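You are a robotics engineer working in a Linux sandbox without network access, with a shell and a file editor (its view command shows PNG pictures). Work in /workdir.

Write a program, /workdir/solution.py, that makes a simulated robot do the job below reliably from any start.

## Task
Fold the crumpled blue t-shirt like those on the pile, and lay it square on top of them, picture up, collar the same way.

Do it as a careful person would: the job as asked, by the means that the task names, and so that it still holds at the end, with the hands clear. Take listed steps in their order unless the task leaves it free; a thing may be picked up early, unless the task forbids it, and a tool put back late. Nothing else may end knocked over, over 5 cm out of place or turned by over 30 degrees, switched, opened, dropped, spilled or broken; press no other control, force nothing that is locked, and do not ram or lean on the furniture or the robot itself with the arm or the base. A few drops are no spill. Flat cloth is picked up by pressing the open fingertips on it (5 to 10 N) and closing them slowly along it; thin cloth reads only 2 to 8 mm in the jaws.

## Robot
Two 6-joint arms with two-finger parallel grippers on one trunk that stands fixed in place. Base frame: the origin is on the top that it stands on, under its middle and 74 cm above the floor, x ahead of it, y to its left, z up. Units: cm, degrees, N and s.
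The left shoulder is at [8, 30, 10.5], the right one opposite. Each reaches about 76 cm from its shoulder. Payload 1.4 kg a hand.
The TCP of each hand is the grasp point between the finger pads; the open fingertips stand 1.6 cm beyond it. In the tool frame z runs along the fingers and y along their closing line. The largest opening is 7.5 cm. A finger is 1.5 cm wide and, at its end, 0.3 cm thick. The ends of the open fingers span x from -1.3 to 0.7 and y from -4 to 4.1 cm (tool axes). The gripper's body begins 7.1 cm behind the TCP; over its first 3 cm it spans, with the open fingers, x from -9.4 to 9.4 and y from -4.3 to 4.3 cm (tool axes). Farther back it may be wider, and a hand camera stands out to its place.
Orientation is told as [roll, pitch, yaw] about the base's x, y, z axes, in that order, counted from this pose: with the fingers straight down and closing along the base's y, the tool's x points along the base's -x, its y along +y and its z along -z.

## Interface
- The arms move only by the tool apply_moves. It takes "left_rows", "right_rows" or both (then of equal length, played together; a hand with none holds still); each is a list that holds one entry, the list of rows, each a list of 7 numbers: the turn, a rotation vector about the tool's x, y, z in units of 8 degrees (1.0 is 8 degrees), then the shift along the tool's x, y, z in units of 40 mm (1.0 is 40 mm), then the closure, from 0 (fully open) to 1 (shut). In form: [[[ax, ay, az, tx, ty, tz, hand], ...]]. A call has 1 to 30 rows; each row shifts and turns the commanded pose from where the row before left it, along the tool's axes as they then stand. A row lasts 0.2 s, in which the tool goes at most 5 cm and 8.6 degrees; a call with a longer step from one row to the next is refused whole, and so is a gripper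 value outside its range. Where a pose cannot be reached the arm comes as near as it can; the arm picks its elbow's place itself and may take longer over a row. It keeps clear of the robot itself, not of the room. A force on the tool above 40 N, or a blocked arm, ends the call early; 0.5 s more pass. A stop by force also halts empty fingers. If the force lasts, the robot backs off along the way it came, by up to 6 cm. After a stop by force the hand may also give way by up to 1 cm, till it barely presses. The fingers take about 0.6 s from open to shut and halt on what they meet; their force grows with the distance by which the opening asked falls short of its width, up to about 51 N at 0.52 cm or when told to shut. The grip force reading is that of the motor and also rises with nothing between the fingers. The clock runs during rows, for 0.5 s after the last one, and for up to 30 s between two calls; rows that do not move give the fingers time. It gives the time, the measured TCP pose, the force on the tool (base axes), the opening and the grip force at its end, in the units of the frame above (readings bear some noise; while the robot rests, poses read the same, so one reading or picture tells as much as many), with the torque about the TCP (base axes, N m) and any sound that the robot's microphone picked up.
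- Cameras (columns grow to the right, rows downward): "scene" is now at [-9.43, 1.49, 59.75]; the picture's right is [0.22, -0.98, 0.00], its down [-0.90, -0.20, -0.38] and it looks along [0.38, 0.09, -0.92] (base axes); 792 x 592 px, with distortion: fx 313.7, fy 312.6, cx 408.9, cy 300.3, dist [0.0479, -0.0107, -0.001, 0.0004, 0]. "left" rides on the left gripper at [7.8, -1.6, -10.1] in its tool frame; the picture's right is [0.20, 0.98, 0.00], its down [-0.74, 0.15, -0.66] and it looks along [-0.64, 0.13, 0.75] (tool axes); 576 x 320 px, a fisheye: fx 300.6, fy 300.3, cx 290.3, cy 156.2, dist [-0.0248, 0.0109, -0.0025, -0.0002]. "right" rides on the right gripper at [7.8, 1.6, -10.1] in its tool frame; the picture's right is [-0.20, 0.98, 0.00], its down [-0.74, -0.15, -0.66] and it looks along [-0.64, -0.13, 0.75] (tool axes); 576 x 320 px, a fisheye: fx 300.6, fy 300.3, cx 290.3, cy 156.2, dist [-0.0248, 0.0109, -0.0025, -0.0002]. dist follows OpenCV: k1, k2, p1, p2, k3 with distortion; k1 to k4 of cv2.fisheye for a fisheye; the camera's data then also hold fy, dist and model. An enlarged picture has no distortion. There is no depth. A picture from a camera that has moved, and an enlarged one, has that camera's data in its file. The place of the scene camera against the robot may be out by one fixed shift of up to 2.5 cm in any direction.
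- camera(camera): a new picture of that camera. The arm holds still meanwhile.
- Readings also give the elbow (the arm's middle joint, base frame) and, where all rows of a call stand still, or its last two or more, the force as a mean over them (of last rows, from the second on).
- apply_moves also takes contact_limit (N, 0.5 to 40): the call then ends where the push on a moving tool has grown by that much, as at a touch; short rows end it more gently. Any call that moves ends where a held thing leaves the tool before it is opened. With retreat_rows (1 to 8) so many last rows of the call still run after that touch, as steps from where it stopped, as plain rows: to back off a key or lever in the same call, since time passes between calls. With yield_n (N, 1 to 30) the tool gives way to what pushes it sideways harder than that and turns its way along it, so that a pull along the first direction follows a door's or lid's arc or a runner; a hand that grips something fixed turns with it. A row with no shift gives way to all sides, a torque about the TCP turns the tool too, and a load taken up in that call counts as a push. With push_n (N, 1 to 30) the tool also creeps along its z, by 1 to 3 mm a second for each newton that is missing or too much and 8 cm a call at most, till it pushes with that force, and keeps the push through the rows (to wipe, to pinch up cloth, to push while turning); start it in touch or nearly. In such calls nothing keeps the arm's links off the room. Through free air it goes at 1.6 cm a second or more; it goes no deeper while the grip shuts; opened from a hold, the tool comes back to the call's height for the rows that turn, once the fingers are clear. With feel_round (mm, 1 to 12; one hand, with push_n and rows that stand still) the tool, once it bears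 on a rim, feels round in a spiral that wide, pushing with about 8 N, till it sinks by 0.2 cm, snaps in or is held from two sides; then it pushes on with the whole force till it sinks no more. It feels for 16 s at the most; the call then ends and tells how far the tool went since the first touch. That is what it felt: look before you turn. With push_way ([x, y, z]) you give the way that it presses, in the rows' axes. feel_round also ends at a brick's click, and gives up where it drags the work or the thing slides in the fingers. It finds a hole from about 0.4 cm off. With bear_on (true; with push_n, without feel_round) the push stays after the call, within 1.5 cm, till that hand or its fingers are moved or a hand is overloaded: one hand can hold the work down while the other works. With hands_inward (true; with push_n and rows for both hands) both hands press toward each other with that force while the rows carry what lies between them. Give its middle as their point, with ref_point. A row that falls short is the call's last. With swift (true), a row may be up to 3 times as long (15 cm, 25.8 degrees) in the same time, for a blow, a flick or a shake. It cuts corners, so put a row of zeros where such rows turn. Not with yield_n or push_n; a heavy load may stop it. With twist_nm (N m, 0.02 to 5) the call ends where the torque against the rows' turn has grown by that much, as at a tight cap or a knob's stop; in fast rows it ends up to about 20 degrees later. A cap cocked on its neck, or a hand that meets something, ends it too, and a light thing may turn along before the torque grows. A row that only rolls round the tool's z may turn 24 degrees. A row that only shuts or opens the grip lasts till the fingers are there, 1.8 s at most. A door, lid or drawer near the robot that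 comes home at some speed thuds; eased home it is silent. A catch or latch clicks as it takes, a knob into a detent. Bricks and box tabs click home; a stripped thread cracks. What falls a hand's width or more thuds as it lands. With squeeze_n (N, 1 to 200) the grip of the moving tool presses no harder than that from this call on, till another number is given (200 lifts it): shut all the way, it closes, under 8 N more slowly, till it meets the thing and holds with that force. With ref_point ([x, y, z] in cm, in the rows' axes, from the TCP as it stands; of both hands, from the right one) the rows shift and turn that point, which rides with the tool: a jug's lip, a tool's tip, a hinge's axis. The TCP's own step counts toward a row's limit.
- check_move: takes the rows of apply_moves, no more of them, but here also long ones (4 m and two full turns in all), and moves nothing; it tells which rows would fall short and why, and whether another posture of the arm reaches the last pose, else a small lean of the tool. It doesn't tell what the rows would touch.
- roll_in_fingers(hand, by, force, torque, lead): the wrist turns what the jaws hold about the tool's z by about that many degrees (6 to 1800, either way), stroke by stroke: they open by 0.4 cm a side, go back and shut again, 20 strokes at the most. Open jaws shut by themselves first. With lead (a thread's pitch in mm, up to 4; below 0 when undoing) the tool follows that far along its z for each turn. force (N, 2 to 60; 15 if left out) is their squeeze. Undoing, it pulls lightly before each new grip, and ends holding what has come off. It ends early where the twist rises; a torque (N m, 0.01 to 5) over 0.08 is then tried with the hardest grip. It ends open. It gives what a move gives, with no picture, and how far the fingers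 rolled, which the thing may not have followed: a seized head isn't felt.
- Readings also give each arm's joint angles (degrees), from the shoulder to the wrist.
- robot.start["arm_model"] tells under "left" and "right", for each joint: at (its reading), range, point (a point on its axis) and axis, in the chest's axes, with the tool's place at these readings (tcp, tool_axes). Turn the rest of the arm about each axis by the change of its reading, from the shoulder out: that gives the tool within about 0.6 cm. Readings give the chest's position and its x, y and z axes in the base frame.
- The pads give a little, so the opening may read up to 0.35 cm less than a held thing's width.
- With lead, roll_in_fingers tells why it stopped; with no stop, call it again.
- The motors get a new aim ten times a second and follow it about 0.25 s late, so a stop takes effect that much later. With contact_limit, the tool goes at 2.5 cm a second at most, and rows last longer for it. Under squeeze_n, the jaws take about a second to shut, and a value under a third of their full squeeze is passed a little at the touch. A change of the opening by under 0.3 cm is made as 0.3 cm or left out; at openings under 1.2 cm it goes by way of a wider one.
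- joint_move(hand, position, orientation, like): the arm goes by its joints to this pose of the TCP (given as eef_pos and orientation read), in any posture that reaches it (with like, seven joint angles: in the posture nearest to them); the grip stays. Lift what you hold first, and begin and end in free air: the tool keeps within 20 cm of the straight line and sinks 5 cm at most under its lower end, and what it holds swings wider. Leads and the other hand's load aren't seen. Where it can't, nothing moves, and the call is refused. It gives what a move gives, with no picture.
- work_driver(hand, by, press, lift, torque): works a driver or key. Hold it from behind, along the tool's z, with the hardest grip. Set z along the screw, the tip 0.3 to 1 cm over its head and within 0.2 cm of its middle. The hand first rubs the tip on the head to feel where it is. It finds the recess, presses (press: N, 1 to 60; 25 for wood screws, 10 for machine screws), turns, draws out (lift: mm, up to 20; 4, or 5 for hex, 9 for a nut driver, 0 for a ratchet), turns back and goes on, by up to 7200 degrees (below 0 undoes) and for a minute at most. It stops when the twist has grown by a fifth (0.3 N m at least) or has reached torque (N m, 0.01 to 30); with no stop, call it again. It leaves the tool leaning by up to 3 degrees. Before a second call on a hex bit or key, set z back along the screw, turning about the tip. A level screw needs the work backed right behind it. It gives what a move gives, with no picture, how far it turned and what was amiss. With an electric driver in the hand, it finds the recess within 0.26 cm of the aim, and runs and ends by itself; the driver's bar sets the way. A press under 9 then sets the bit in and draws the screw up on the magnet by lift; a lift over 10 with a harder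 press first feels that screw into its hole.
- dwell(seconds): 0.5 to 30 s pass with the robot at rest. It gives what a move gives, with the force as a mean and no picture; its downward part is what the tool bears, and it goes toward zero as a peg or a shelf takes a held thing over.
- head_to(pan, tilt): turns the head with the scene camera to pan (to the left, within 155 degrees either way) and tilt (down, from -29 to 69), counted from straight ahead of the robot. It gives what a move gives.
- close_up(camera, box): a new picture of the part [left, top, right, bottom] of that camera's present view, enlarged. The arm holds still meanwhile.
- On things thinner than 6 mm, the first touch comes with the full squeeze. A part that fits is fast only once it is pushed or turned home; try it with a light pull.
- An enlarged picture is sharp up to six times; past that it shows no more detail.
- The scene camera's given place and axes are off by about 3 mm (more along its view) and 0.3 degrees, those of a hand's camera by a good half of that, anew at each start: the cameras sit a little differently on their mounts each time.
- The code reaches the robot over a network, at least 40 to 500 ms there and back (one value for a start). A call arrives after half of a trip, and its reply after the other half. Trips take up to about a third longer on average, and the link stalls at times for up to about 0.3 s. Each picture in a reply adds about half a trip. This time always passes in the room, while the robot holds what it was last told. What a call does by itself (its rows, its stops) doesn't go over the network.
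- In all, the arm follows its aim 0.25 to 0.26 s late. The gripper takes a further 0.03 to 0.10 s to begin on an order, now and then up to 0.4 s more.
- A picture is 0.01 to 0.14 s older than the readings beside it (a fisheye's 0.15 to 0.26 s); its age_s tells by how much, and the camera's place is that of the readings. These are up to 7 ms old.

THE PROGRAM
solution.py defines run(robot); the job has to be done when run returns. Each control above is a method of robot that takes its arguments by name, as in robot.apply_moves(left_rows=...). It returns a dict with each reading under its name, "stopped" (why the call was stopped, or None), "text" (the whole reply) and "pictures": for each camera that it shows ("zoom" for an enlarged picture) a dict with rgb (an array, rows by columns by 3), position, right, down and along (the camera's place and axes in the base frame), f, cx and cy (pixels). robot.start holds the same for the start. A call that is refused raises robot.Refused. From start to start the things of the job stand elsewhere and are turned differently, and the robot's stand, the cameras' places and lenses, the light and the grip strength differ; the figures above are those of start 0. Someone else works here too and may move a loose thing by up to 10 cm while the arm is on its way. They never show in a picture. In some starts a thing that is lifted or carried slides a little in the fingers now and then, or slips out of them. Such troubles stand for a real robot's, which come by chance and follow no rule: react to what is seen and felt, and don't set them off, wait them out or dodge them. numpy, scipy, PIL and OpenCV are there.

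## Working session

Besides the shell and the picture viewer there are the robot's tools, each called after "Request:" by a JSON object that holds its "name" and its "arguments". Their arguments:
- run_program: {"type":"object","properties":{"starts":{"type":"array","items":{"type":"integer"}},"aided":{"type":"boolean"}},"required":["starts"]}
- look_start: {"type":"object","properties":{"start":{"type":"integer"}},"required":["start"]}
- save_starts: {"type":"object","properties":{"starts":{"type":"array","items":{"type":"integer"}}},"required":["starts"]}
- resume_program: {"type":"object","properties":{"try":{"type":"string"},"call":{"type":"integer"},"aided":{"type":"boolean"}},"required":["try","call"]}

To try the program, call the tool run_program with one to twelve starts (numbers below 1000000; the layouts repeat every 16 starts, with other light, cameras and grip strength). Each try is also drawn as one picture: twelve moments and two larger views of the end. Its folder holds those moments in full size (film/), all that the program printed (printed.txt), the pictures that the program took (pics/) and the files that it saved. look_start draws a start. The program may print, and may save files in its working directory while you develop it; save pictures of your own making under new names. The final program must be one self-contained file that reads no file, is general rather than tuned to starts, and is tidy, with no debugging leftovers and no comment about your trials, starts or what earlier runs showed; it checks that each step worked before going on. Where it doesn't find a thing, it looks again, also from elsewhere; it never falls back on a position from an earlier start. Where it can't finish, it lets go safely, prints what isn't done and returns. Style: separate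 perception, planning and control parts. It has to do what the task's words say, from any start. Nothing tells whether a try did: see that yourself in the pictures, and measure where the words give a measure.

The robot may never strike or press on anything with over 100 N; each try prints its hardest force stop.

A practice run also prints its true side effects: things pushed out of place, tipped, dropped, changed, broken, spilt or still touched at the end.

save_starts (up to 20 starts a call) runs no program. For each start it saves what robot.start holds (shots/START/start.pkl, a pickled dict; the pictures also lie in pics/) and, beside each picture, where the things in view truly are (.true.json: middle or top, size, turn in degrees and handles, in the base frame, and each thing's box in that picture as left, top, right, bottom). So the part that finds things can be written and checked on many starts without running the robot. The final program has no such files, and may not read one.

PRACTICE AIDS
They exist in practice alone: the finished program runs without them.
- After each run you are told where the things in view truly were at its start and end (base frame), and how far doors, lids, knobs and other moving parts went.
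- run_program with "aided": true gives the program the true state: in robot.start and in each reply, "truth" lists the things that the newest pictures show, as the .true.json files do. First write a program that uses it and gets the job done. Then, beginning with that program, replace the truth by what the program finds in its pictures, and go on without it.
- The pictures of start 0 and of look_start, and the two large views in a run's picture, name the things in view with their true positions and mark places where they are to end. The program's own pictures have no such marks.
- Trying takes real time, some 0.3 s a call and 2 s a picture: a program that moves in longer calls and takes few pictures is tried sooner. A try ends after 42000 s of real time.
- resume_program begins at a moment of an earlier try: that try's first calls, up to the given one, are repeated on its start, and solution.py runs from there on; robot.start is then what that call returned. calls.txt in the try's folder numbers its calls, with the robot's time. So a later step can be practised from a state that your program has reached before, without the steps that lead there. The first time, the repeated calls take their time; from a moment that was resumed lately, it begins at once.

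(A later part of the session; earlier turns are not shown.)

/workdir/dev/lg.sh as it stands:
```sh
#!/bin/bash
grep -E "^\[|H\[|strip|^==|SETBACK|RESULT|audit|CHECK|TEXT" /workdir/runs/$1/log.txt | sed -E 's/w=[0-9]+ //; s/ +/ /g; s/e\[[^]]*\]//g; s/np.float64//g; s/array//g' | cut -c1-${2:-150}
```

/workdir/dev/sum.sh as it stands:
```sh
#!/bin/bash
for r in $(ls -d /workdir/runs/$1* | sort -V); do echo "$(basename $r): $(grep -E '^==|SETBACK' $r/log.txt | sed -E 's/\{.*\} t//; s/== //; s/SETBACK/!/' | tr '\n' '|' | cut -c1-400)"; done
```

Request:
{"name": "run_program", "arguments": {"starts": [16,18,17,19,20,22,23,30,24,25,26,28], "aided": true}}

```text
start 16: the program ran to its end; ended at 308 s after 197 calls; force stops 0; side effects: none; picture: runs/039_start16/film.png
truly, at the start (base frame, cm): blue t-shirt middle [20.4, -3.6, 2.4], its own corners (two of the hem, then the upper outer ends) [[18.2, -5.6, 0.1], [20.7, -5.6, 0.1], [23.6, 0.8, 0.1], [22.9, -11.4, 0.7]], the middle of its top edge [17.5, 1.7, 1.0], 23% lying open; folded blue t-shirt middle [42.7, 21.7, 3.1], turned 46.0 degrees; folded blue t-shirt middle [43.3, 22.2, 1.0], turned 44.0 degrees
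truly, at the end (base frame, cm): blue t-shirt middle [29.0, 1.2, 0.8], its own corners (two of the hem, then the upper outer ends) [[37.9, -13.4, -10.0], [18.3, -19.2, 0.2], [13.8, 4.3, 0.8], [44.2, 13.4, 5.7]], the middle of its top edge [28.8, 19.6, 0.2], 74% lying open; folded blue t-shirt middle [42.7, 21.5, 3.1], turned 47.0 degrees; folded blue t-shirt middle [43.4, 22.2, 1.0], turned 44.0 degrees

start 18: the program ran to its end; ended at 294 s after 173 calls; force stops 0; side effects: none; picture: runs/039_start18/film.png
truly, at the start (base frame, cm): blue t-shirt middle [15.9, -4.8, 2.4], its own corners (two of the hem, then the upper outer ends) [[14.4, -7.5, 0.1], [16.8, -6.7, 0.1], [17.5, 0.4, 0.1], [20.7, -11.5, 0.7]], the middle of its top edge [11.5, -0.7, 1.0], 23% lying open; folded blue t-shirt middle [42.7, 21.7, 3.1], turned 46.0 degrees; folded blue t-shirt middle [43.3, 22.2, 1.0], turned 44.0 degrees
truly, at the end (base frame, cm): blue t-shirt middle [22.3, -10.3, 1.7], its own corners (two of the hem, then the upper outer ends) [[17.6, -2.0, 0.2], [25.9, -4.3, 0.4], [26.8, -7.9, 0.5], [25.2, -5.3, 1.0]], the middle of its top edge [20.6, 2.7, 0.7], 30% lying open; folded blue t-shirt middle [42.7, 21.6, 3.1], turned 46.0 degrees; folded blue t-shirt middle [43.3, 22.2, 1.0], turned 44.0 degrees

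start 17: the program ran to its end; ended at 273 s after 164 calls; force stops 0; side effects: none; picture: runs/039_start17/film.png
truly, at the start (base frame, cm): blue t-shirt middle [26.2, -1.0, 2.4], its own corners (two of the hem, then the upper outer ends) [[25.0, -3.8, 0.1], [27.2, -2.8, 0.1], [27.3, 4.3, 0.1], [31.7, -7.2, 0.7]], the middle of its top edge [21.3, 2.6, 1.0], 24% lying open; folded blue t-shirt middle [46.2, 25.2, 3.1], turned 46.0 degrees; folded blue t-shirt middle [46.9, 25.7, 1.0], turned 44.0 degrees
truly, at the end (base frame, cm): blue t-shirt middle [23.4, -8.2, 1.6], its own corners (two of the hem, then the upper outer ends) [[19.1, 0.7, 1.3], [29.8, 1.7, 1.3], [23.4, -2.7, 1.0], [21.7, -3.6, 3.6]], the middle of its top edge [22.7, 3.0, 0.2], 28% lying open; folded blue t-shirt middle [46.2, 25.2, 3.1], turned 46.0 degrees; folded blue t-shirt middle [46.9, 25.7, 1.0], turned 44.0 degrees

start 19: the program ran to its end; ended at 272 s after 163 calls; force stops 0; side effects: none; picture: runs/039_start19/film.png
truly, at the start (base frame, cm): blue t-shirt middle [18.0, 1.6, 2.4], its own corners (two of the hem, then the upper outer ends) [[17.0, -1.2, 0.1], [19.2, 0.0, 0.1], [18.7, 7.0, 0.1], [24.0, -4.0, 0.7]], the middle of its top edge [12.9, 4.9, 1.0], 23% lying open; folded blue t-shirt middle [46.2, 25.2, 3.1], turned 46.0 degrees; folded blue t-shirt middle [46.9, 25.7, 1.0], turned 44.0 degrees
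truly, at the end (base frame, cm): blue t-shirt middle [21.8, -7.2, 1.9], its own corners (two of the hem, then the upper outer ends) [[17.9, 1.2, 1.3], [25.8, -0.7, 0.4], [22.7, -2.5, 2.8], [25.3, -4.3, 0.5]], the middle of its top edge [22.1, 4.6, 0.2], 26% lying open; folded blue t-shirt middle [46.2, 25.2, 3.1], turned 46.0 degrees; folded blue t-shirt middle [46.9, 25.7, 1.0], turned 44.0 degrees

start 20: the program ran to its end; ended at 244 s after 163 calls; force stops 0; side effects: none; picture: runs/039_start20/film.png
truly, at the start (base frame, cm): blue t-shirt middle [17.6, -1.0, 2.4], its own corners (two of the hem, then the upper outer ends) [[16.1, -3.6, 0.1], [18.5, -2.9, 0.1], [19.4, 4.2, 0.1], [22.3, -7.8, 0.7]], the middle of its top edge [13.3, 3.2, 1.0], 24% lying open; folded blue t-shirt middle [46.2, 25.2, 3.1], turned 46.0 degrees; folded blue t-shirt middle [46.9, 25.7, 1.0], turned 44.0 degrees
truly, at the end (base frame, cm): blue t-shirt middle [23.1, -8.4, 1.5], its own corners (two of the hem, then the upper outer ends) [[20.3, 0.7, 0.4], [30.7, -1.8, 1.5], [23.5, -0.9, 1.4], [28.2, -4.5, 0.7]], the middle of its top edge [22.1, 3.3, 0.2], 28% lying open; folded blue t-shirt middle [46.2, 25.2, 3.1], turned 46.0 degrees; folded blue t-shirt middle [46.9, 25.7, 1.0], turned 44.0 degrees

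start 22: the program ran to its end; ended at 294 s after 186 calls; force stops 0; side effects: none; picture: runs/039_start22/film.png
truly, at the start (base frame, cm): blue t-shirt middle [19.8, -5.7, 2.4], its own corners (two of the hem, then the upper outer ends) [[17.8, -8.0, 0.1], [20.3, -7.7, 0.1], [22.6, -1.0, 0.1], [23.0, -13.3, 0.7]], the middle of its top edge [16.4, -0.7, 1.0], 24% lying open; folded blue t-shirt middle [46.2, 25.2, 3.1], turned 46.0 degrees; folded blue t-shirt middle [46.9, 25.7, 1.0], turned 44.0 degrees
truly, at the end (base frame, cm): blue t-shirt middle [21.8, -9.0, 1.8], its own corners (two of the hem, then the upper outer ends) [[17.6, 0.7, 0.5], [29.0, -0.2, 1.8], [23.6, -2.8, 1.1], [21.9, -6.4, 3.3]], the middle of its top edge [21.8, 1.9, 0.2], 26% lying open; folded blue t-shirt middle [46.2, 25.2, 3.1], turned 46.0 degrees; folded blue t-shirt middle [46.9, 25.7, 1.0], turned 44.0 degrees

start 23: the program ran to its end; ended at 295 s after 177 calls; force stops 0; side effects: shirt is still touched; picture: runs/039_start23/film.png
truly, at the start (base frame, cm): blue t-shirt middle [22.9, -8.0, 2.4], its own corners (two of the hem, then the upper outer ends) [[21.1, -10.5, 0.1], [23.5, -10.0, 0.1], [25.2, -3.1, 0.1], [26.8, -15.3, 0.7]], the middle of its top edge [19.0, -3.4, 1.0], 23% lying open; folded blue t-shirt middle [46.2, 25.2, 3.1], turned 46.0 degrees; folded blue t-shirt middle [46.9, 25.7, 1.0], turned 44.0 degrees
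truly, at the end (base frame, cm): blue t-shirt middle [16.9, 8.2, 1.2], its own corners (two of the hem, then the upper outer ends) [[9.0, -11.0, 0.4], [21.9, -10.0, 0.3], [35.0, 9.6, 0.1], [15.9, 17.5, 3.5]], the middle of its top edge [17.2, 25.4, 1.8], 53% lying open; folded blue t-shirt middle [46.2, 25.2, 3.1], turned 46.0 degrees; folded blue t-shirt middle [46.9, 25.7, 1.0], turned 44.0 degrees

start 30: the program ran to its end; ended at 259 s after 160 calls; force stops 0; side effects: none; picture: runs/039_start30/film.png
truly, at the start (base frame, cm): blue t-shirt middle [19.0, 5.9, 2.4], its own corners (two of the hem, then the upper outer ends) [[16.6, 4.1, 0.1], [19.0, 3.8, 0.1], [22.8, 9.8, 0.1], [20.5, -2.2, 0.7]], the middle of its top edge [16.8, 11.5, 1.0], 23% lying open; folded blue t-shirt middle [46.2, 25.2, 3.1], turned 46.0 degrees; folded blue t-shirt middle [46.9, 25.7, 1.0], turned 44.0 degrees
truly, at the end (base frame, cm): blue t-shirt middle [22.7, -8.3, 1.7], its own corners (two of the hem, then the upper outer ends) [[17.5, -0.2, 0.4], [26.0, 0.5, 1.4], [19.8, -2.7, 2.0], [21.8, -3.1, 2.0]], the middle of its top edge [23.3, 3.2, 0.2], 27% lying open; folded blue t-shirt middle [46.2, 25.2, 3.1], turned 46.0 degrees; folded blue t-shirt middle [46.9, 25.7, 1.0], turned 44.0 degrees

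start 24: the program ran to its end; ended at 315 s after 167 calls; force stops 1, the hardest at 47 N; side effects: none; picture: runs/039_start24/film.png
truly, at the start (base frame, cm): blue t-shirt middle [32.6, 6.7, 2.4], its own corners (two of the hem, then the upper outer ends) [[31.2, 4.1, 0.1], [33.6, 4.9, 0.1], [34.2, 11.9, 0.1], [37.5, 0.1, 0.7]], the middle of its top edge [28.2, 10.8, 1.0], 23% lying open; folded blue t-shirt middle [53.3, 32.3, 3.1], turned 46.0 degrees; folded blue t-shirt middle [54.0, 32.8, 1.0], turned 44.0 degrees
truly, at the end (base frame, cm): blue t-shirt middle [29.6, 8.0, 0.7], its own corners (two of the hem, then the upper outer ends) [[20.7, -14.2, 0.6], [39.0, -13.1, -1.6], [48.2, 16.2, 1.0], [34.0, 18.0, 0.2]], the middle of its top edge [25.9, 28.2, 0.2], 70% lying open; folded blue t-shirt middle [53.3, 32.3, 3.1], turned 46.0 degrees; folded blue t-shirt middle [54.0, 32.8, 1.0], turned 44.0 degrees

start 25: the program ran to its end; ended at 318 s after 168 calls; force stops 0; side effects: none; picture: runs/039_start25/film.png
truly, at the start (base frame, cm): blue t-shirt middle [33.7, 6.9, 2.4], its own corners (two of the hem, then the upper outer ends) [[32.5, 4.2, 0.1], [34.8, 5.2, 0.1], [34.9, 12.3, 0.1], [39.2, 0.7, 0.7]], the middle of its top edge [28.9, 10.6, 1.0], 23% lying open; folded blue t-shirt middle [53.3, 32.3, 3.1], turned 46.0 degrees; folded blue t-shirt middle [54.0, 32.8, 1.0], turned 44.0 degrees
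truly, at the end (base frame, cm): blue t-shirt middle [29.9, 8.0, 0.7], its own corners (two of the hem, then the upper outer ends) [[22.8, -13.8, 0.2], [38.5, -13.8, -2.7], [50.4, 17.4, 0.7], [34.6, 19.3, 0.6]], the middle of its top edge [26.9, 28.3, 0.2], 69% lying open; folded blue t-shirt middle [53.3, 32.3, 3.1], turned 46.0 degrees; folded blue t-shirt middle [54.0, 32.8, 1.0], turned 44.0 degrees

start 26: the program ran to its end; ended at 253 s after 145 calls; force stops 0; side effects: none; picture: runs/039_start26/film.png
truly, at the start (base frame, cm): blue t-shirt middle [30.0, 9.1, 2.4], its own corners (two of the hem, then the upper outer ends) [[28.1, 6.7, 0.1], [30.6, 7.1, 0.1], [32.6, 13.9, 0.1], [33.6, 1.6, 0.7]], the middle of its top edge [26.4, 13.9, 1.0], 23% lying open; folded blue t-shirt middle [53.3, 32.3, 3.1], turned 46.0 degrees; folded blue t-shirt middle [54.0, 32.8, 1.0], turned 44.0 degrees
truly, at the end (base frame, cm): blue t-shirt middle [54.5, 32.2, 5.6], its own corners (two of the hem, then the upper outer ends) [[44.1, 32.3, 4.6], [52.5, 42.1, 4.3], [49.3, 34.4, 5.9], [47.5, 32.0, 6.8]], the middle of its top edge [46.6, 40.5, 4.3], 29% lying open; folded blue t-shirt middle [53.3, 32.3, 3.1], turned 46.0 degrees; folded blue t-shirt middle [54.0, 32.8, 1.0], turned 44.0 degrees

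start 28: the program ran to its end; ended at 318 s after 168 calls; force stops 1, the hardest at 55 N; side effects: none; picture: runs/039_start28/film.png
truly, at the start (base frame, cm): blue t-shirt middle [30.0, 8.8, 2.4], its own corners (two of the hem, then the upper outer ends) [[27.6, 7.0, 0.1], [30.0, 6.7, 0.1], [33.6, 12.9, 0.1], [31.7, 0.8, 0.7]], the middle of its top edge [27.6, 14.4, 1.0], 23% lying open; folded blue t-shirt middle [53.3, 32.3, 3.1], turned 46.0 degrees; folded blue t-shirt middle [54.0, 32.8, 1.0], turned 44.0 degrees
truly, at the end (base frame, cm): blue t-shirt middle [55.7, 27.1, 5.0], its own corners (two of the hem, then the upper outer ends) [[54.2, 13.0, 0.2], [52.0, 16.7, 0.4], [60.0, 33.2, 4.3], [53.6, 26.5, 5.2]], the middle of its top edge [47.4, 39.8, 4.6], 37% lying open; folded blue t-shirt middle [53.3, 32.3, 3.1], turned 46.0 degrees; folded blue t-shirt middle [54.0, 32.8, 1.0], turned 44.0 degrees
```

```bash
cd /workdir; dev/sum.sh 039; grep -hE "packet \[|== .* packet" runs/039*/log.txt | cut -c1-150
```

```text
039_start16: 1 loose  4.0|2 tail  23.5|3 held  42.9|4 apex  47.3|5 heldhem  70.6|6 hem  79.7|7 tuck  108.2|! stopped in row 3 (left hand): the arm was blocked (arm near the robot's body); the commanded pose is now the measured one|8 tuck  135.4|9 loose  155.2|10 tail  173.5|11 held  192.1|12 apex  196.3|13 held  218.8|14 apex  223.1|15 held  242.6|16 apex  246.9|17 heldhem  270.7|18 hem  279.7|19 end  307.7|
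039_start17: 1 loose  4.6|2 tail  26.5|3 held  47.4|4 apex  57.2|5 heldhem  81.4|6 hem  91.9|7 tuck  122.2|8 tuck  148.0|9 strip  169.0|10 packet  197.6|! a move was refused: row 1 steps farther than a row can; nothing moved|11 packet  209.0|! a move was refused: row 1 steps farther than a row can; nothing moved|12 packet  220.4|! a move was refused: row 1 steps farther than a row can; nothing moved|13 packet 
039_start18: 1 loose  5.1|2 tail  29.0|3 held  60.9|4 apex  66.8|5 heldhem  91.0|6 hem  96.9|7 tuck  127.1|! stopped in row 3 (left hand): the arm was blocked (arm near the robot's body); the commanded pose is now the measured one|8 tuck  158.6|9 strip  181.6|10 packet  212.4|! a move was refused: row 1 steps farther than a row can; nothing moved|11 packet  225.1|! a move was refused: row 1 steps farther than 
039_start19: 1 loose  4.4|2 tail  26.9|3 held  49.4|4 apex  59.4|5 heldhem  84.1|6 hem  94.3|7 tuck  124.1|8 tuck  150.1|9 strip  171.5|10 packet  196.1|! a move was refused: row 1 steps farther than a row can; nothing moved|11 packet  208.0|! a move was refused: row 1 steps farther than a row can; nothing moved|12 packet  219.5|! a move was refused: row 1 steps farther than a row can; nothing moved|13 packet 
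039_start20: 1 loose  3.8|2 tail  24.0|3 held  43.4|4 apex  48.0|5 heldhem  70.3|6 hem  75.0|7 tuck  104.4|8 tuck  129.0|9 strip  148.4|10 packet  175.5|! a move was refused: row 1 steps farther than a row can; nothing moved|11 packet  186.2|! a move was refused: row 1 steps farther than a row can; nothing moved|12 packet  196.6|! a move was refused: row 1 steps farther than a row can; nothing moved|13 packet 
039_start22: 1 loose  4.2|2 tail  24.1|3 held  47.9|4 apex  56.8|5 heldhem  77.5|6 hem  86.7|! the right hand holds nothing|7 tail  117.8|8 again  136.9|9 held  150.2|10 apex  154.4|11 heldhem  175.4|12 hem  179.9|13 tuck  208.2|14 tuck  232.1|15 strip  251.6|16 packet  278.1|! a move was refused: row 1 steps farther than a row can; nothing moved|17 packet  288.4|! a move was refused: row 1 steps farther than 
039_start23: 1 loose  4.4|2 tail  27.4|3 held  48.8|4 apex  54.3|5 heldhem  80.1|6 hem  85.8|7 tuck  117.8|8 loose  145.0|9 tail  163.3|10 held  184.0|11 apex  189.2|12 held  214.9|13 apex  220.3|14 again  244.2|15 held  259.3|16 apex  264.6|17 held  288.2|18 end  293.9|
039_start24: 1 loose  4.5|2 tail  27.7|3 heldhem  50.3|4 hem  56.0|5 tuck  88.0|6 tuck  114.8|7 strip  136.6|8 packet  160.7|! stopped in row 14 (right hand): the force on the tool passed its limit at 47 N (the readings are from after the stop); the commanded pose is now the measured one|9 tail  193.0|10 tail  222.5|11 heldhem  244.5|12 hem  256.5|13 tuck  287.3|14 end  314.1|
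039_start25: 1 loose  4.8|2 tail  28.3|3 held  49.2|4 apex  59.4|5 heldhem  83.6|6 hem  94.1|7 tuck  125.7|8 tuck  153.2|9 loose  175.8|10 tail  194.3|11 held  216.2|12 apex  221.5|13 heldhem  247.1|14 hem  257.6|15 tuck  289.3|16 end  317.0|
039_start26: 1 loose  4.6|2 tail  27.3|3 held  54.8|4 apex  64.4|5 heldhem  87.6|6 hem  93.0|7 tuck  123.2|8 tuck  149.1|9 strip  175.3|10 packet  199.2|11 laid  223.1|12 done  233.1|
039_start28: 1 loose  5.2|2 tail  30.5|3 heldhem  54.8|4 hem  65.8|5 tuck  100.3|6 tuck  129.1|7 strip  152.9|8 packet  189.4|9 packet  209.7|! stopped in row 14 (right hand): the force on the tool passed its limit at 55 N (the readings are from after the stop); the commanded pose is now the measured one|! a pose was out of reach|10 packet  235.3|11 packet  255.9|12 laid  282.9|13 done  294.3|
039_start30: 1 loose  4.6|2 tail  25.8|3 held  46.2|4 apex  55.8|5 heldhem  77.0|6 hem  82.2|7 tuck  112.4|8 tuck  137.8|9 strip  158.3|10 packet  187.3|! a move was refused: row 1 steps farther than a row can; nothing moved|11 packet  198.3|! a move was refused: row 1 steps farther than a row can; nothing moved|12 packet  209.2|! a move was refused: row 1 steps farther than a row can; nothing moved|13 packet 
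   packet [-9.3 -6.1] [ 9.1 17.2] 2.045184127906783 91.97100997716184
== 10 packet {'left': (array([29.2, -2.8]), array([-88.,  15., -22.])), 'right': (array([18.2, -3.2]), array([ 92.,   0., -45.]))} t 197.6
   packet [-9.3 -6.1] [ 9.1 17.2] 2.045079819549912 91.97088374002975
== 11 packet {'left': (array([29.2, -2.8]), array([-88.,  15., -22.])), 'right': (array([18.2, -3.2]), array([ 92.,   0., -45.]))} t 209.0
   packet [-9.3 -6.1] [ 9.1 17.2] 2.039954668572758 92.00407762390897
== 12 packet {'left': (array([29.2, -2.8]), array([-88.,  15., -22.])), 'right': (array([18.2, -3.2]), array([ 92.,   0., -45.]))} t 220.4
   packet [-9.3 -6.1] [ 9.1 17.2] 2.0405007103858495 92.00152799035283
== 13 packet {'left': (array([29.2, -2.8]), array([-88.,  15., -22.])), 'right': (array([18.2, -3.2]), array([ 92.,   0., -45.]))} t 231.8
   packet [-9.3 -6.1] [ 9.1 17.2] 2.07215078646162 91.96942842136222
== 14 packet {'left': (array([29.2, -2.8]), array([-88.,  15., -22.])), 'right': (array([18.2, -3.2]), array([ 92.,   0., -45.]))} t 243.2
   packet [-9.3 -6.1] [ 9.1 17.2] 2.0440669821188298 91.98273267840963
== 15 packet {'left': (array([29.2, -2.8]), array([-88.,  15., -22.])), 'right': (array([18.2, -3.2]), array([ 92.,   0., -45.]))} t 254.7
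   packet [-9.3 -6.1] [ 9.1 17.2] 2.047265775268519 91.97961708861223
== 16 packet {'left': (array([29.2, -2.8]), array([-88.,  15., -22.])), 'right': (array([18.2, -3.1]), array([ 92.,   0., -45.]))} t 266.4
   packet [-9.  -5.9] [10.8 18.2] 1.486140796008872 97.3076325692884
== 10 packet {'left': (array([28.2, -4.7]), array([-82.7,  15. , -22. ])), 'right': (array([17.2, -6.1]), array([ 97.3,   0. , -45. ]))} t 212.4
   packet [-9.  -5.9] [10.8 18.2] 1.4743074134597514 97.30291044823602
== 11 packet {'left': (array([28.2, -4.8]), array([-82.7,  15. , -22. ])), 'right': (array([17.2, -6.2]), array([ 97.3,   0. , -45. ]))} t 225.1
   packet [-9.  -5.9] [10.8 18.2] 1.4759632253986936 97.29550130122203
== 12 packet {'left': (array([28.2, -4.8]), array([-82.7,  15. , -22. ])), 'right': (array([17.2, -6.2]), array([ 97.3,   0. , -45. ]))} t 237.5
   packet [-9.  -5.9] [10.9 18.2] 1.4389601002096821 97.24365052861826
== 13 packet {'left': (array([28.2, -4.7]), array([-82.8,  15. , -22. ])), 'right': (array([17.3, -6.1]), array([ 97.2,   0. , -45. ]))} t 249.8
   packet [-9.  -5.9] [10.8 18.2] 1.475819739401592 97.29720985037942
== 14 packet {'left': (array([28.2, -4.8]), array([-82.7,  15. , -22. ])), 'right': (array([17.2, -6.2]), array([ 97.3,   0. , -45. ]))} t 262.1
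   packet [-9.  -5.9] [10.8 18.2] 1.486050281304701 97.30889299915307
== 15 packet {'left': (array([28.2, -4.7]), array([-82.7,  15. , -22. ])), 'right': (array([17.2, -6.1]), array([ 97.3,   0. , -45. ]))} t 274.4
   packet [-9.  -5.9] [10.8 18.2] 1.4875984027008986 97.31643081651875
== 16 packet {'left': (array([28.1, -4.8]), array([-82.7,  15. , -22. ])), 'right': (array([17.2, -6.2]), array([ 97.3,   0. , -45. ]))} t 286.7
   packet [-8.6 -5.4] [ 8.6 17. ] 1.4594759265102404 87.73117398323296
== 10 packet {'left': (array([28.3, -1.1]), array([-92.3,  15. , -22. ])), 'right': (array([17.3, -0.6]), array([ 87.7,   0. , -45. ]))} t 196.1
   packet [-8.6 -5.4] [ 8.6 17. ] 1.4641738133767621 87.7819987646072
== 11 packet {'left': (array([28.3, -1. ]), array([-92.2,  15. , -22. ])), 'right': (array([17.3, -0.6]), array([ 87.8,   0. , -45. ]))} t 208.0
   packet [-8.6 -5.4] [ 8.6 17. ] 1.4595655198115622 87.7340121841956
== 12 packet {'left': (array([28.3, -1.1]), array([-92.3,  15. , -22. ])), 'right': (array([17.3, -0.6]), array([ 87.7,   0. , -45. ]))} t 219.5
   packet [-8.6 -5.4] [ 8.6 17. ] 1.4408409880143456 87.6056515155654
== 13 packet {'left': (array([28.3, -1.1]), array([-92.4,  15. , -22. ])), 'right': (array([17.3, -0.6]), array([ 87.6,   0. , -45. ]))} t 231.0
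   packet [-8.6 -5.4] [ 8.6 17. ] 1.4644702103264926 87.77846034211929
== 14 packet {'left': (array([28.3, -1. ]), array([-92.2,  15. , -22. ])), 'right': (array([17.3, -0.6]), array([ 87.8,   0. , -45. ]))} t 242.6
   packet [-8.6 -5.4] [ 8.6 17. ] 1.461927309294742 87.75763129204404
== 15 packet {'left': (array([28.3, -1. ]), array([-92.2,  15. , -22. ])), 'right': (array([17.3, -0.6]), array([ 87.8,   0. , -45. ]))} t 254.0
   packet [-8.6 -5.4] [ 8.6 17. ] 1.4577182687602743 87.73186726238566
== 16 packet {'left': (array([28.3, -1.1]), array([-92.3,  15. , -22. ])), 'right': (array([17.3, -0.6]), array([ 87.7,   0. , -45. ]))} t 265.7
   packet [-8.1 -6.1] [10.6 17. ] 1.133658271933534 88.88899913559935
== 10 packet {'left': (array([28.9, -2.8]), array([-91.1,  15. , -22. ])), 'right': (array([17.9, -2.6]), array([ 88.9,   0. , -45. ]))} t 175.5
   packet [-8.1 -6.1] [10.6 17. ] 1.1411018365886907 88.85282395265433
== 11 packet {'left': (array([29. , -2.8]), array([-91.1,  15. , -22. ])), 'right': (array([18. , -2.6]), array([ 88.9,   0. , -45. ]))} t 186.2
   packet [-8.1 -6.1] [10.6 17. ] 1.1204762891974358 88.91320315234321
== 12 packet {'left': (array([28.9, -2.8]), array([-91.1,  15. , -22. ])), 'right': (array([17.9, -2.6]), array([ 88.9,   0. , -45. ]))} t 196.6
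   packet [-8.1 -6.1] [10.6 17. ] 1.1394821789392733 88.85203092400289
== 13 packet {'left': (array([29. , -2.8]), array([-91.1,  15. , -22. ])), 'right': (array([18. , -2.6]), array([ 88.9,   0. , -45. ]))} t 207.1
   packet [-8.  -6.1] [10.6 17. ] 1.169692372242432 88.83846108247559
== 14 packet {'left': (array([29. , -2.8]), array([-91.2,  15. , -22. ])), 'right': (array([18. , -2.6]), array([ 88.8,   0. , -45. ]))} t 217.6
   packet [-8.  -6.1] [10.6 17. ] 1.1843334886889831 88.8313659837501
== 15 packet {'left': (array([29. , -2.8]), array([-91.2,  15. , -22. ])), 'right': (array([18. , -2.6]), array([ 88.8,   0. , -45. ]))} t 228.0
   packet [-8.1 -6.1] [10.6 17. ] 1.1380278531763146 88.86246834267848
== 16 packet {'left': (array([28.9, -2.8]), array([-91.1,  15. , -22. ])), 'right': (array([18. , -2.6]), array([ 88.9,   0. , -45. ]))} t 238.5
   packet [-8.8 -5.7] [10.2 17. ] 1.4058076489211224 88.39311954842537
== 16 packet {'left': (array([27.8, -3. ]), array([-91.6,  15. , -22. ])), 'right': (array([16.9, -2.7]), array([ 88.4,   0. , -45. ]))} t 278.1
   packet [-8.8 -5.7] [10.2 17. ] 1.38845654932034 88.39266183251559
== 17 packet {'left': (array([27.9, -2.9]), array([-91.6,  15. , -22. ])), 'right': (array([16.9, -2.6]), array([ 88.4,   0. , -45. ]))} t 288.4
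   packet [-9.  -6.3] [ 9.  16.6] 1.1822420065759864 86.48337874771981
== 8 packet {'left': (array([32.4,  0.8]), array([-93.5,  15. , -22. ])), 'right': (array([21.4,  1.5]), array([ 86.5,   0. , -45. ]))} t 160.7
   packet [-10.8  -6.3] [ 9. 17.] 2.2880354148504676 87.75707414360414
== 10 packet {'left': (array([32.5,  1.2]), array([-92.2,  15. , -22. ])), 'right': (array([21.5,  1.7]), array([ 87.8,   0. , -45. ]))} t 199.2
   packet [-9.4 -5.2] [ 9.3 17.3] 1.7719223696968243 85.16228196901439
== 8 packet {'left': (array([30.8,  1.6]), array([-94.8,  15. , -22. ])), 'right': (array([19.8,  2.5]), array([ 85.2,   0. , -45. ]))} t 189.4
   packet [-9.8 -5.3] [ 8.9 17.1] 1.316617604471407 80.09195764041439
== 9 packet {'left': (array([31.2,  0.9]), array([-99.9,  15. , -22. ])), 'right': (array([21.3,  2.6]), array([ 80.1,   0. , -45. ]))} t 209.7
   packet [-9.8 -5.4] [ 8.6 17.3] 1.3848033801820936 80.86257779724681
== 10 packet {'left': (array([31. ,  1.2]), array([-99.1,  15. , -22. ])), 'right': (array([21.1,  2.7]), array([ 80.9,   0. , -45. ]))} t 235.3
   packet [-10.   -5.4] [ 8.4 17.1] 0.7618988481122546 79.00013942253709
== 11 packet {'left': (array([30.6,  0.6]), array([-101.,   15.,  -22.])), 'right': (array([21.8,  2.3]), array([ 79.,   0., -45.]))} t 255.9
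   packet [-8.5 -6.7] [ 9.4 16.8] 1.0135896780501916 92.45013767672253
== 10 packet {'left': (array([28.5, -3. ]), array([-87.5,  15. , -22. ])), 'right': (array([17.5, -3.4]), array([ 92.5,   0. , -45. ]))} t 187.3
   packet [-8.5 -6.7] [ 9.4 16.8] 1.0147424770202509 92.45786414654025
== 11 packet {'left': (array([28.5, -3. ]), array([-87.5,  15. , -22. ])), 'right': (array([17.5, -3.4]), array([ 92.5,   0. , -45. ]))} t 198.3
   packet [-8.5 -6.7] [ 9.4 16.8] 1.0142645894157987 92.45451899694518
== 12 packet {'left': (array([28.5, -3. ]), array([-87.5,  15. , -22. ])), 'right': (array([17.5, -3.4]), array([ 92.5,   0. , -45. ]))} t 209.2
   packet [-8.5 -6.7] [ 9.4 16.8] 1.0178639309748796 92.47699381208356
== 13 packet {'left': (array([28.5, -3. ]), array([-87.5,  15. , -22. ])), 'right': (array([17.5, -3.4]), array([ 92.5,   0. , -45. ]))} t 220.2
   packet [-8.5 -6.7] [ 9.4 16.8] 1.0147804424223406 92.45901648002267
== 14 packet {'left': (array([28.5, -3. ]), array([-87.5,  15. , -22. ])), 'right': (array([17.5, -3.4]), array([ 92.5,   0. , -45. ]))} t 231.1
   packet [-8.5 -6.7] [ 9.4 16.8] 1.0170438504005634 92.47215002731116
== 15 packet {'left': (array([28.5, -2.9]), array([-87.5,  15. , -22. ])), 'right': (array([17.5, -3.4]), array([ 92.5,   0. , -45. ]))} t 242.4
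   packet [-8.5 -6.7] [ 9.4 16.8] 1.0108791167803624 92.43497502545992
== 16 packet {'left': (array([28.5, -3. ]), array([-87.6,  15. , -22. ])), 'right': (array([17.5, -3.4]), array([ 92.4,   0. , -45. ]))} t 253.4
```

```bash
cd /workdir; for n in 17 26; do echo "--- $n"; dev/lg.sh 039_start$n 210 | sed -n '/strip {/,$p' | head -70; done
```

```text
--- 17
== 9 strip {'right': (([17.7, 2.7]), ([ 0.1, 42. , 0. ])), 'left': (([30.3, 2.7]), ([ 0.1, -10. , 0. ]))} t 169.0
[press_and_close>move] t=173.4 | l [30.3 2.7 3.1]  a[ 0 -12 0] F0.8 w6.82 | r [17.7 2.1 3. ]  a[-2 22 0] F1.0 w7.07 
 H[[21.7,-18.4,0.3],[28.1,-19.2,0.3]] S[[23.1,14.0,0.9],[19.9,13.3,2.3]] N[23.7,23.6,0.2] open 0.5 top 3.0
[pinch>press_and_close] t=176.8 | l [30.1 2.6 0.7]  a[ 0 -12 0] F7.6 w0.49 | r [18. 2.6 0.9]  a[-2 22 0] F9.5 w0.65 
 H[[20.8,-15.3,0.3],[27.8,-16.5,0.4]] S[[22.7,12.0,0.9],[19.6,10.5,2.0]] N[23.5,20.9,0.2] open 0.43 top 3.3
[halve>move] t=179.9 | l [30.5 12.2 17.1]  a[ 8 -4 -18] F-1.4 w0.49 | r [17.6 11.8 17.6]  a[ 6 46 2] F-4.0 w0.65 
 H[[19.8,6.3,0.2],[27.4,4.6,0.1]] S[[23.3,11.8,4.5],[22.0,14.9,5.6]] N[23.3,19.1,0.2] open 0.18 top 20.0
[halve>move] t=185.0 | l [ 30.2 -14.8 3.1]  a[17 -1 -6] F-0.5 w0.49 | r [ 17.5 -15. 3. ]  a[-5 47 0] F0.7 w0.65 
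 H[[19.1,0.6,1.4],[29.8,1.6,1.4]] S[[23.4,-2.7,1.1],[21.7,-3.7,3.7]] N[22.6,2.9,0.2] open 0.25 top 6.0
[halve>release] t=191.1 | l [ 30.7 -15.1 3.4]  a[17 -1 -6] F-0.6 w2.98 | r [ 17.4 -15.5 2.9]  a[-5 47 0] F0.1 w3.04 
 H[[19.1,0.7,1.3],[29.8,1.7,1.2]] S[[23.4,-2.7,1.0],[21.7,-3.5,3.6]] N[22.7,3.0,0.2] open 0.27 top 4.7
[halve>move] t=193.1 | l [ 31.1 -18.9 6.9]  a[ 18 -1 -17] F0.8 w2.98 | r [ 17.5 -19.4 6.4]  a[-6 43 -5] F-2.4 w3.04 
 H[[19.1,0.7,1.3],[29.8,1.7,1.3]] S[[23.4,-2.7,1.0],[21.7,-3.6,3.6]] N[22.7,3.0,0.2] open 0.28 top 4.3
[park>move] t=197.6 | l [24.9 34.6 20.2]  a[14 20 0] F-0.9 w4.03 | r [ 25.5 -30.1 20.3]  a[ 0 20 0] F-1.5 w4.05 
 H[[19.1,0.7,1.3],[29.8,1.7,1.3]] S[[23.4,-2.7,1.0],[21.7,-3.6,3.6]] N[22.7,3.0,0.2] open 0.28 top 4.3
== 10 packet {'left': (([29.2, -2.8]), ([-88., 15., -22.])), 'right': (([18.2, -3.2]), ([ 92., 0., -45.]))} t 197.6
[clamp>move] t=203.0 | l [32.2 -2.5 3.8]  a[-88 16 -21] F-1.2 w6.54 | r [14.2 -3.3 3.9]  a[ 86 -4 -16] F0.6 w4.94 
 H[[19.1,0.7,1.3],[29.8,1.7,1.3]] S[[23.4,-2.7,1.0],[21.7,-3.6,3.6]] N[22.7,3.0,0.2] open 0.28 top 4.3
SETBACK a move was refused: row 1 steps farther than a row can; nothing moved
[let_go>release] t=204.5 | l [32.1 -2.5 3.8]  a[-88 16 -21] F-0.1 w6.54 | r [14.2 -3.3 4. ]  a[ 86 -4 -16] F0.2 w4.94 
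 H[[19.1,0.7,1.3],[29.8,1.7,1.3]] S[[23.4,-2.7,1.0],[21.7,-3.6,3.6]] N[22.7,3.0,0.2] open 0.28 top 4.3
[park>move] t=209.0 | l [24.8 34.6 20.2]  a[14 20 0] F-2.4 w3.95 | r [ 25.4 -30. 20.4]  a[ 0 20 0] F-0.3 w3.93 
 H[[19.1,0.7,1.3],[29.8,1.7,1.3]] S[[23.4,-2.7,1.0],[21.7,-3.6,3.6]] N[22.7,3.0,0.2] open 0.28 top 4.3
== 11 packet {'left': (([29.2, -2.8]), ([-88., 15., -22.])), 'right': (([18.2, -3.2]), ([ 92., 0., -45.]))} t 209.0
[clamp>move] t=214.5 | l [32.3 -2.5 3.9]  a[-88 16 -21] F1.0 w6.37 | r [14.2 -3.4 3.9]  a[ 86 -4 -16] F-0.3 w4.85 
 H[[19.1,0.7,1.3],[29.8,1.7,1.3]] S[[23.4,-2.7,1.0],[21.7,-3.6,3.6]] N[22.7,3.0,0.2] open 0.28 top 4.3
SETBACK a move was refused: row 1 steps farther than a row can; nothing moved
[let_go>release] t=215.9 | l [32.2 -2.5 3.8]  a[-88 16 -21] F0.0 w6.37 | r [14.2 -3.4 4. ]  a[ 86 -4 -16] F-0.6 w4.85 
 H[[19.1,0.7,1.3],[29.8,1.7,1.3]] S[[23.4,-2.7,1.0],[21.7,-3.6,3.6]] N[22.7,3.0,0.2] open 0.28 top 4.3
[park>move] t=220.4 | l [25. 34.5 20.1]  a[14 20 0] F0.3 w3.95 | r [ 25.4 -30.1 20.4]  a[ 0 20 0] F-1.6 w3.93 
 H[[19.1,0.7,1.3],[29.8,1.7,1.3]] S[[23.4,-2.7,1.0],[21.7,-3.6,3.6]] N[22.7,3.0,0.2] open 0.28 top 4.3
== 12 packet {'left': (([29.2, -2.8]), ([-88., 15., -22.])), 'right': (([18.2, -3.2]), ([ 92., 0., -45.]))} t 220.4
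[clamp>move] t=225.8 | l [32.3 -2.5 3.8]  a[-88 16 -21] F-0.6 w6.37 | r [14.2 -3.2 4. ]  a[ 86 -4 -16] F0.7 w4.85 
 H[[19.1,0.7,1.3],[29.8,1.7,1.3]] S[[23.4,-2.7,1.0],[21.7,-3.6,3.6]] N[22.7,3.0,0.2] open 0.28 top 4.3
SETBACK a move was refused: row 1 steps farther than a row can; nothing moved
[let_go>release] t=227.3 | l [32.2 -2.5 3.8]  a[-88 16 -21] F-1.0 w6.37 | r [14.2 -3.3 4.1]  a[ 86 -4 -16] F0.2 w4.85 
 H[[19.1,0.7,1.3],[29.8,1.7,1.3]] S[[23.4,-2.7,1.0],[21.7,-3.6,3.6]] N[22.7,3.0,0.2] open 0.28 top 4.3
[park>move] t=231.8 | l [24.8 34.5 20.3]  a[14 20 0] F-2.4 w3.95 | r [ 25.3 -30. 20.4]  a[ 0 20 0] F-2.4 w3.97 
 H[[19.1,0.7,1.3],[29.8,1.7,1.3]] S[[23.4,-2.7,1.0],[21.7,-3.6,3.6]] N[22.7,3.0,0.2] open 0.28 top 4.3
== 13 packet {'left': (([29.2, -2.8]), ([-88., 15., -22.])), 'right': (([18.2, -3.2]), ([ 92., 0., -45.]))} t 231.8
[clamp>move] t=237.4 | l [32.4 -2.6 3.8]  a[-88 16 -21] F1.1 w6.37 | r [14.2 -3.1 3.9]  a[ 86 -4 -16] F0.0 w4.88 
 H[[19.1,0.7,1.3],[29.8,1.7,1.3]] S[[23.4,-2.7,1.0],[21.7,-3.6,3.6]] N[22.7,3.0,0.2] open 0.28 top 4.3
SETBACK a move was refused: row 1 steps farther than a row can; nothing moved
[let_go>release] t=238.9 | l [32.3 -2.5 3.8]  a[-88 16 -21] F-1.3 w6.37 | r [14.3 -3.3 4.1]  a[ 86 -4 -16] F-1.0 w4.88 
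 H[[19.1,0.7,1.3],[29.8,1.7,1.3]] S[[23.4,-2.7,1.0],[21.7,-3.6,3.6]] N[22.7,3.0,0.2] open 0.28 top 4.3
[park>move] t=243.2 | l [25. 34.6 20.2]  a[14 20 0] F0.1 w3.95 | r [ 25.5 -30. 20.4]  a[ 0 20 0] F-1.4 w4.01 
 H[[19.1,0.7,1.3],[29.8,1.7,1.3]] S[[23.4,-2.7,1.0],[21.7,-3.6,3.6]] N[22.7,3.0,0.2] open 0.28 top 4.3
== 14 packet {'left': (([29.2, -2.8]), ([-88., 15., -22.])), 'right': (([18.2, -3.2]), ([ 92., 0., -45.]))} t 243.2
[clamp>move] t=248.8 | l [32.3 -2.6 3.7]  a[-88 16 -21] F0.5 w6.37 | r [14.3 -3.2 3.9]  a[ 86 -4 -16] F0.4 w4.9 
 H[[19.1,0.7,1.3],[29.8,1.7,1.3]] S[[23.4,-2.7,1.0],[21.7,-3.6,3.6]] N[22.7,3.0,0.2] open 0.28 top 4.3
SETBACK a move was refused: row 1 steps farther than a row can; nothing moved
[let_go>release] t=250.2 | l [32.2 -2.4 3.7]  a[-88 16 -21] F-0.7 w6.37 | r [14.3 -3.3 4. ]  a[ 86 -4 -16] F-0.4 w4.9 
 H[[19.1,0.7,1.3],[29.8,1.7,1.3]] S[[23.4,-2.7,1.0],[21.7,-3.6,3.6]] N[22.7,3.0,0.2] open 0.28 top 4.3
[park>move] t=254.7 | l [25. 34.5 20.2]  a[14 20 0] F-1.9 w3.95 | r [ 25.4 -30.1 20.4]  a[ 0 20 0] F-1.9 w4.05 
 H[[19.1,0.7,1.3],[29.8,1.7,1.3]] S[[23.4,-2.7,1.0],[21.7,-3.6,3.6]] N[22.7,3.0,0.2] open 0.28 top 4.3
== 15 packet {'left': (([29.2, -2.8]), ([-88., 15., -22.])), 'right': (([18.2, -3.2]), ([ 92., 0., -45.]))} t 254.7
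[clamp>move] t=260.3 | l [32.3 -2.6 3.9]  a[-88 16 -21] F0.4 w6.37 | r [14.1 -3.1 4. ]  a[ 86 -4 -16] F0.1 w4.94 
 H[[19.1,0.7,1.3],[29.8,1.7,1.3]] S[[23.4,-2.7,1.0],[21.7,-3.6,3.6]] N[22.7,3.0,0.2] open 0.28 top 4.3
SETBACK a move was refused: row 1 steps farther than a row can; nothing moved
[let_go>release] t=261.8 | l [32.2 -2.6 3.8]  a[-88 16 -21] F-0.6 w6.37 | r [14.2 -3.2 4. ]  a[ 86 -4 -16] F-0.1 w4.94 
 H[[19.1,0.7,1.3],[29.8,1.7,1.3]] S[[23.4,-2.7,1.0],[21.7,-3.6,3.6]] N[22.7,3.0,0.2] open 0.28 top 4.3
[park>move] t=266.4 | l [24.9 34.5 20.3]  a[14 20 0] F-2.4 w3.95 | r [ 25.3 -30. 20.5]  a[ 0 20 0] F-1.5 w4.05 
 H[[19.1,0.7,1.3],[29.8,1.7,1.3]] S[[23.4,-2.7,1.0],[21.7,-3.6,3.6]] N[22.7,3.0,0.2] open 0.28 top 4.3
== 16 packet {'left': (([29.2, -2.8]), ([-88., 15., -22.])), 'right': (([18.2, -3.1]), ([ 92., 0., -45.]))} t 266.4
[clamp>move] t=271.9 | l [32.5 -2.7 3.8]  a[-88 16 -21] F2.1 w6.55 | r [14.2 -3.1 4. ]  a[ 86 -4 -16] F-0.9 w4.94 
 H[[19.1,0.7,1.3],[29.8,1.7,1.3]] S[[23.4,-2.7,1.0],[21.7,-3.6,3.6]] N[22.7,3.0,0.2] open 0.28 top 4.3
SETBACK a move was refused: row 1 steps farther than a row can; nothing moved
== 17 end {} t 271.9
--- 26
== 9 strip {'right': (([21. , 6.7]), ([-1.2, 42. , 0. ])), 'left': (([33.2, 6.4]), ([ -1.2, -10. , 0. ]))} t 175.3
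[press_and_close>move] t=179.9 | l [33.4 6.5 3. ]  a[ -1 -10 0] F0.5 w6.85 | r [20.6 6.3 2.9]  a[-1 42 0] F0.2 w6.84 
 H[[23.4,-15.3,0.2],[29.5,-15.0,0.5]] S[[26.4,18.5,1.1],[24.4,19.2,0.8]] N[27.7,27.3,0.2] open 0.5 top 3.1
[pinch>press_and_close] t=182.8 | l [33. 6.6 0.6]  a[ -1 -10 0] F6.3 w0.57 | r [21.5 6.7 1.7]  a[-1 42 0] F10.9 w0.57 
 H[[21.9,-11.8,0.2],[30.9,-12.4,0.6]] S[[26.6,17.1,1.1],[24.7,17.7,0.9]] N[28.7,25.0,0.2] open 0.43 top 3.5
[halve>move] t=185.9 | l [33.1 16.1 16.7]  a[ 20 -3 -15] F-1.7 w0.49 | r [20.8 15.9 17.7]  a[16 43 14] F0.7 w0.56 
 H[[21.4,9.6,0.2],[30.3,9.3,0.2]] S[[26.4,16.6,2.9],[23.9,17.9,2.2]] N[29.3,23.7,0.2] open 0.21 top 19.3
[halve>move] t=190.7 | l [ 32.8 -10.9 3.3]  a[ 3 -3 -7] F-0.7 w0.49 | r [ 20.2 -10.2 2.8]  a[-2 44 1] F0.9 w0.56 
 H[[18.6,4.2,0.6],[31.5,5.2,0.5]] S[[24.9,1.2,1.6],[21.5,1.3,1.9]] N[28.5,7.3,0.2] open 0.28 top 5.7
[halve>release] t=192.4 | l [ 33.1 -11.1 3.4]  a[ 3 -3 -7] F0.8 w3.0 | r [ 20. -10.8 2.8]  a[-2 44 1] F-0.5 w2.96 
 H[[18.6,4.2,0.6],[31.5,5.2,0.4]] S[[24.9,1.2,1.6],[21.5,1.5,1.9]] N[28.5,7.4,0.2] open 0.28 top 4.7
[halve>move] t=194.4 | l [ 33.2 -15.1 6.1]  a[ 5 2 -16] F-1.8 w3.0 | r [ 20.1 -14.4 6.6]  a[-2 44 1] F-0.3 w2.96 
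 H[[18.6,4.2,0.5],[31.5,5.2,0.4]] S[[24.9,1.2,1.6],[21.5,1.5,1.9]] N[28.5,7.4,0.2] open 0.29 top 4.1
[park>move] t=199.2 | l [25. 34.8 20.2]  a[14 20 0] F-2.2 w4.0 | r [ 25.3 -30. 20.2]  a[ 0 20 0] F-2.4 w3.96 
 H[[18.6,4.2,0.5],[31.5,5.2,0.4]] S[[24.9,1.2,1.6],[21.5,1.5,1.9]] N[28.5,7.4,0.2] open 0.29 top 4.1
== 10 packet {'left': (([32.5, 1.2]), ([-92.2, 15. , -22. ])), 'right': (([21.5, 1.7]), ([ 87.8, 0. , -45. ]))} t 199.2
[clamp>move] t=204.5 | l [35.3 1.4 3.9]  a[-92 16 -21] F0.0 w6.53 | r [17.5 2. 4.4]  a[ 87 -1 -44] F0.7 w4.88 
 H[[18.6,4.2,0.5],[31.5,5.2,0.4]] S[[24.9,1.2,1.6],[21.5,1.5,1.9]] N[28.5,7.4,0.2] open 0.29 top 4.1
[stack>clamp] t=208.6 | l [33.3 1.1 0.9]  a[-92 15 -22] F7.9 w0.66 | r [22.2 2.1 1.8]  a[ 88 0 -45] F8.0 w0.87 
 H[[22.2,4.5,1.5],[32.3,5.3,0.3]] S[[26.2,1.1,1.0],[23.3,1.7,1.2]] N[29.9,7.4,0.2] open 0.24 top 4.1
[stack>move] t=213.0 | l [32.2 -6.7 20.5]  a[-90 28 5] F-2.1 w0.62 | r [20.7 -6.3 21.2]  a[ 88 2 -45] F-1.4 w0.85 
 H[[20.4,-3.5,20.8],[32.1,-3.7,17.6]] S[[24.1,-6.6,19.2],[21.5,-6.3,20.5]] N[28.1,-1.2,17.4] open 0.18 top 24.4
[stack>move] t=218.3 | l [62.5 30.6 21.7]  a[-41 38 27] F-1.9 w0.6 | r [54.6 22.8 22.9]  a[137 1 -68] F-0.6 w0.85 
 H[[51.4,24.1,20.5],[60.1,33.3,19.1]] S[[56.4,25.3,20.0],[54.2,23.2,20.6]] N[55.1,31.9,18.9] open 0.19 top 25.9
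[stack>move] t=223.1 | l [54.8 39.9 6.7]  a[-33 38 -19] F-0.3 w0.59 | r [47.8 32.1 8.7]  a[119 40 -50] F1.6 w0.83 
 H[[44.8,31.4,7.9],[52.2,41.8,4.6]] S[[49.0,34.0,6.3],[47.7,31.3,7.0]] N[46.7,39.0,4.6] open 0.24 top 10.6
== 11 laid {} t 223.1
[unclamp>move] t=227.8 | l [58.4 45.3 7.3]  a[-28 45 -14] F0.5 w3.04 | r [43.2 29.6 7.1]  a[119 40 -50] F-1.1 w3.38 
 H[[44.1,32.3,4.6],[52.5,42.1,4.3]] S[[49.2,34.3,5.9],[47.4,31.9,6.6]] N[46.6,40.4,4.3] open 0.28 top 8.4
[park>move] t=233.1 | l [24.9 34.9 20.2]  a[14 20 0] F-1.6 w3.82 | r [ 25.5 -29.9 20.2]  a[ 0 20 0] F-0.4 w3.98 
 H[[44.1,32.3,4.6],[52.5,42.1,4.3]] S[[49.3,34.4,5.9],[47.5,32.0,6.8]] N[46.6,40.5,4.3] open 0.29 top 8.4
== 12 done {} t 233.1
RESULT corners [[9.672102787285926, 9.302106948586484], [-9.429611005004794, 8.715140001126583], [-6.661471589453038, -11.19434025768652], [9.98787495580666, -8.947284491611942]] top 8.4 {'name': 'blue t-shirt'
[inspect>move] t=237.6 | l [24.9 34.9 20.2]  a[14 20 0] F-1.5 w3.82 | r [43.3 15.7 9.5]  a[46 35 0] F-2.7 w7.49 
 H[[44.1,32.3,4.6],[52.5,42.1,4.3]] S[[49.3,34.4,5.9],[47.5,32.0,6.8]] N[46.6,40.5,4.3] open 0.29 top 8.4
[inspect>move] t=241.2 | l [24.9 34.8 20.2]  a[14 20 0] F-1.0 w3.82 | r [64.4 12.9 13.1]  a[ 93 48 -49] F1.2 w7.49 
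 H[[44.1,32.3,4.6],[52.5,42.1,4.3]] S[[49.3,34.4,5.9],[47.5,32.0,6.8]] N[46.6,40.5,4.3] open 0.29 top 8.4
[park>move] t=246.6 | l [24.9 34.8 20.3]  a[14 20 0] F-0.5 w3.82 | r [ 25.6 -30. 20.6]  a[ 0 20 0] F0.8 w3.99 
 H[[44.1,32.3,4.6],[52.5,42.1,4.3]] S[[49.3,34.4,5.9],[47.5,32.0,6.8]] N[46.6,40.5,4.3] open 0.29 top 8.4
[inspect>move] t=249.3 | l [38.2 44.1 10.1]  a[-39 25 0] F-1.0 w7.31 | r [ 25.6 -30. 20.6]  a[ 0 20 0] F2.0 w3.99 
 H[[44.1,32.3,4.6],[52.5,42.1,4.3]] S[[49.3,34.4,5.9],[47.5,32.0,6.8]] N[46.6,40.5,4.3] open 0.29 top 8.4
[park>move] t=253.1 | l [24.9 34.9 20.2]  a[14 20 0] F-0.8 w4.0 | r [ 25.6 -30. 20.6]  a[ 0 20 0] F1.6 w3.99 
 H[[44.1,32.3,4.6],[52.5,42.1,4.3]] S[[49.3,34.4,5.9],[47.5,32.0,6.8]] N[46.6,40.5,4.3] open 0.29 top 8.4
```

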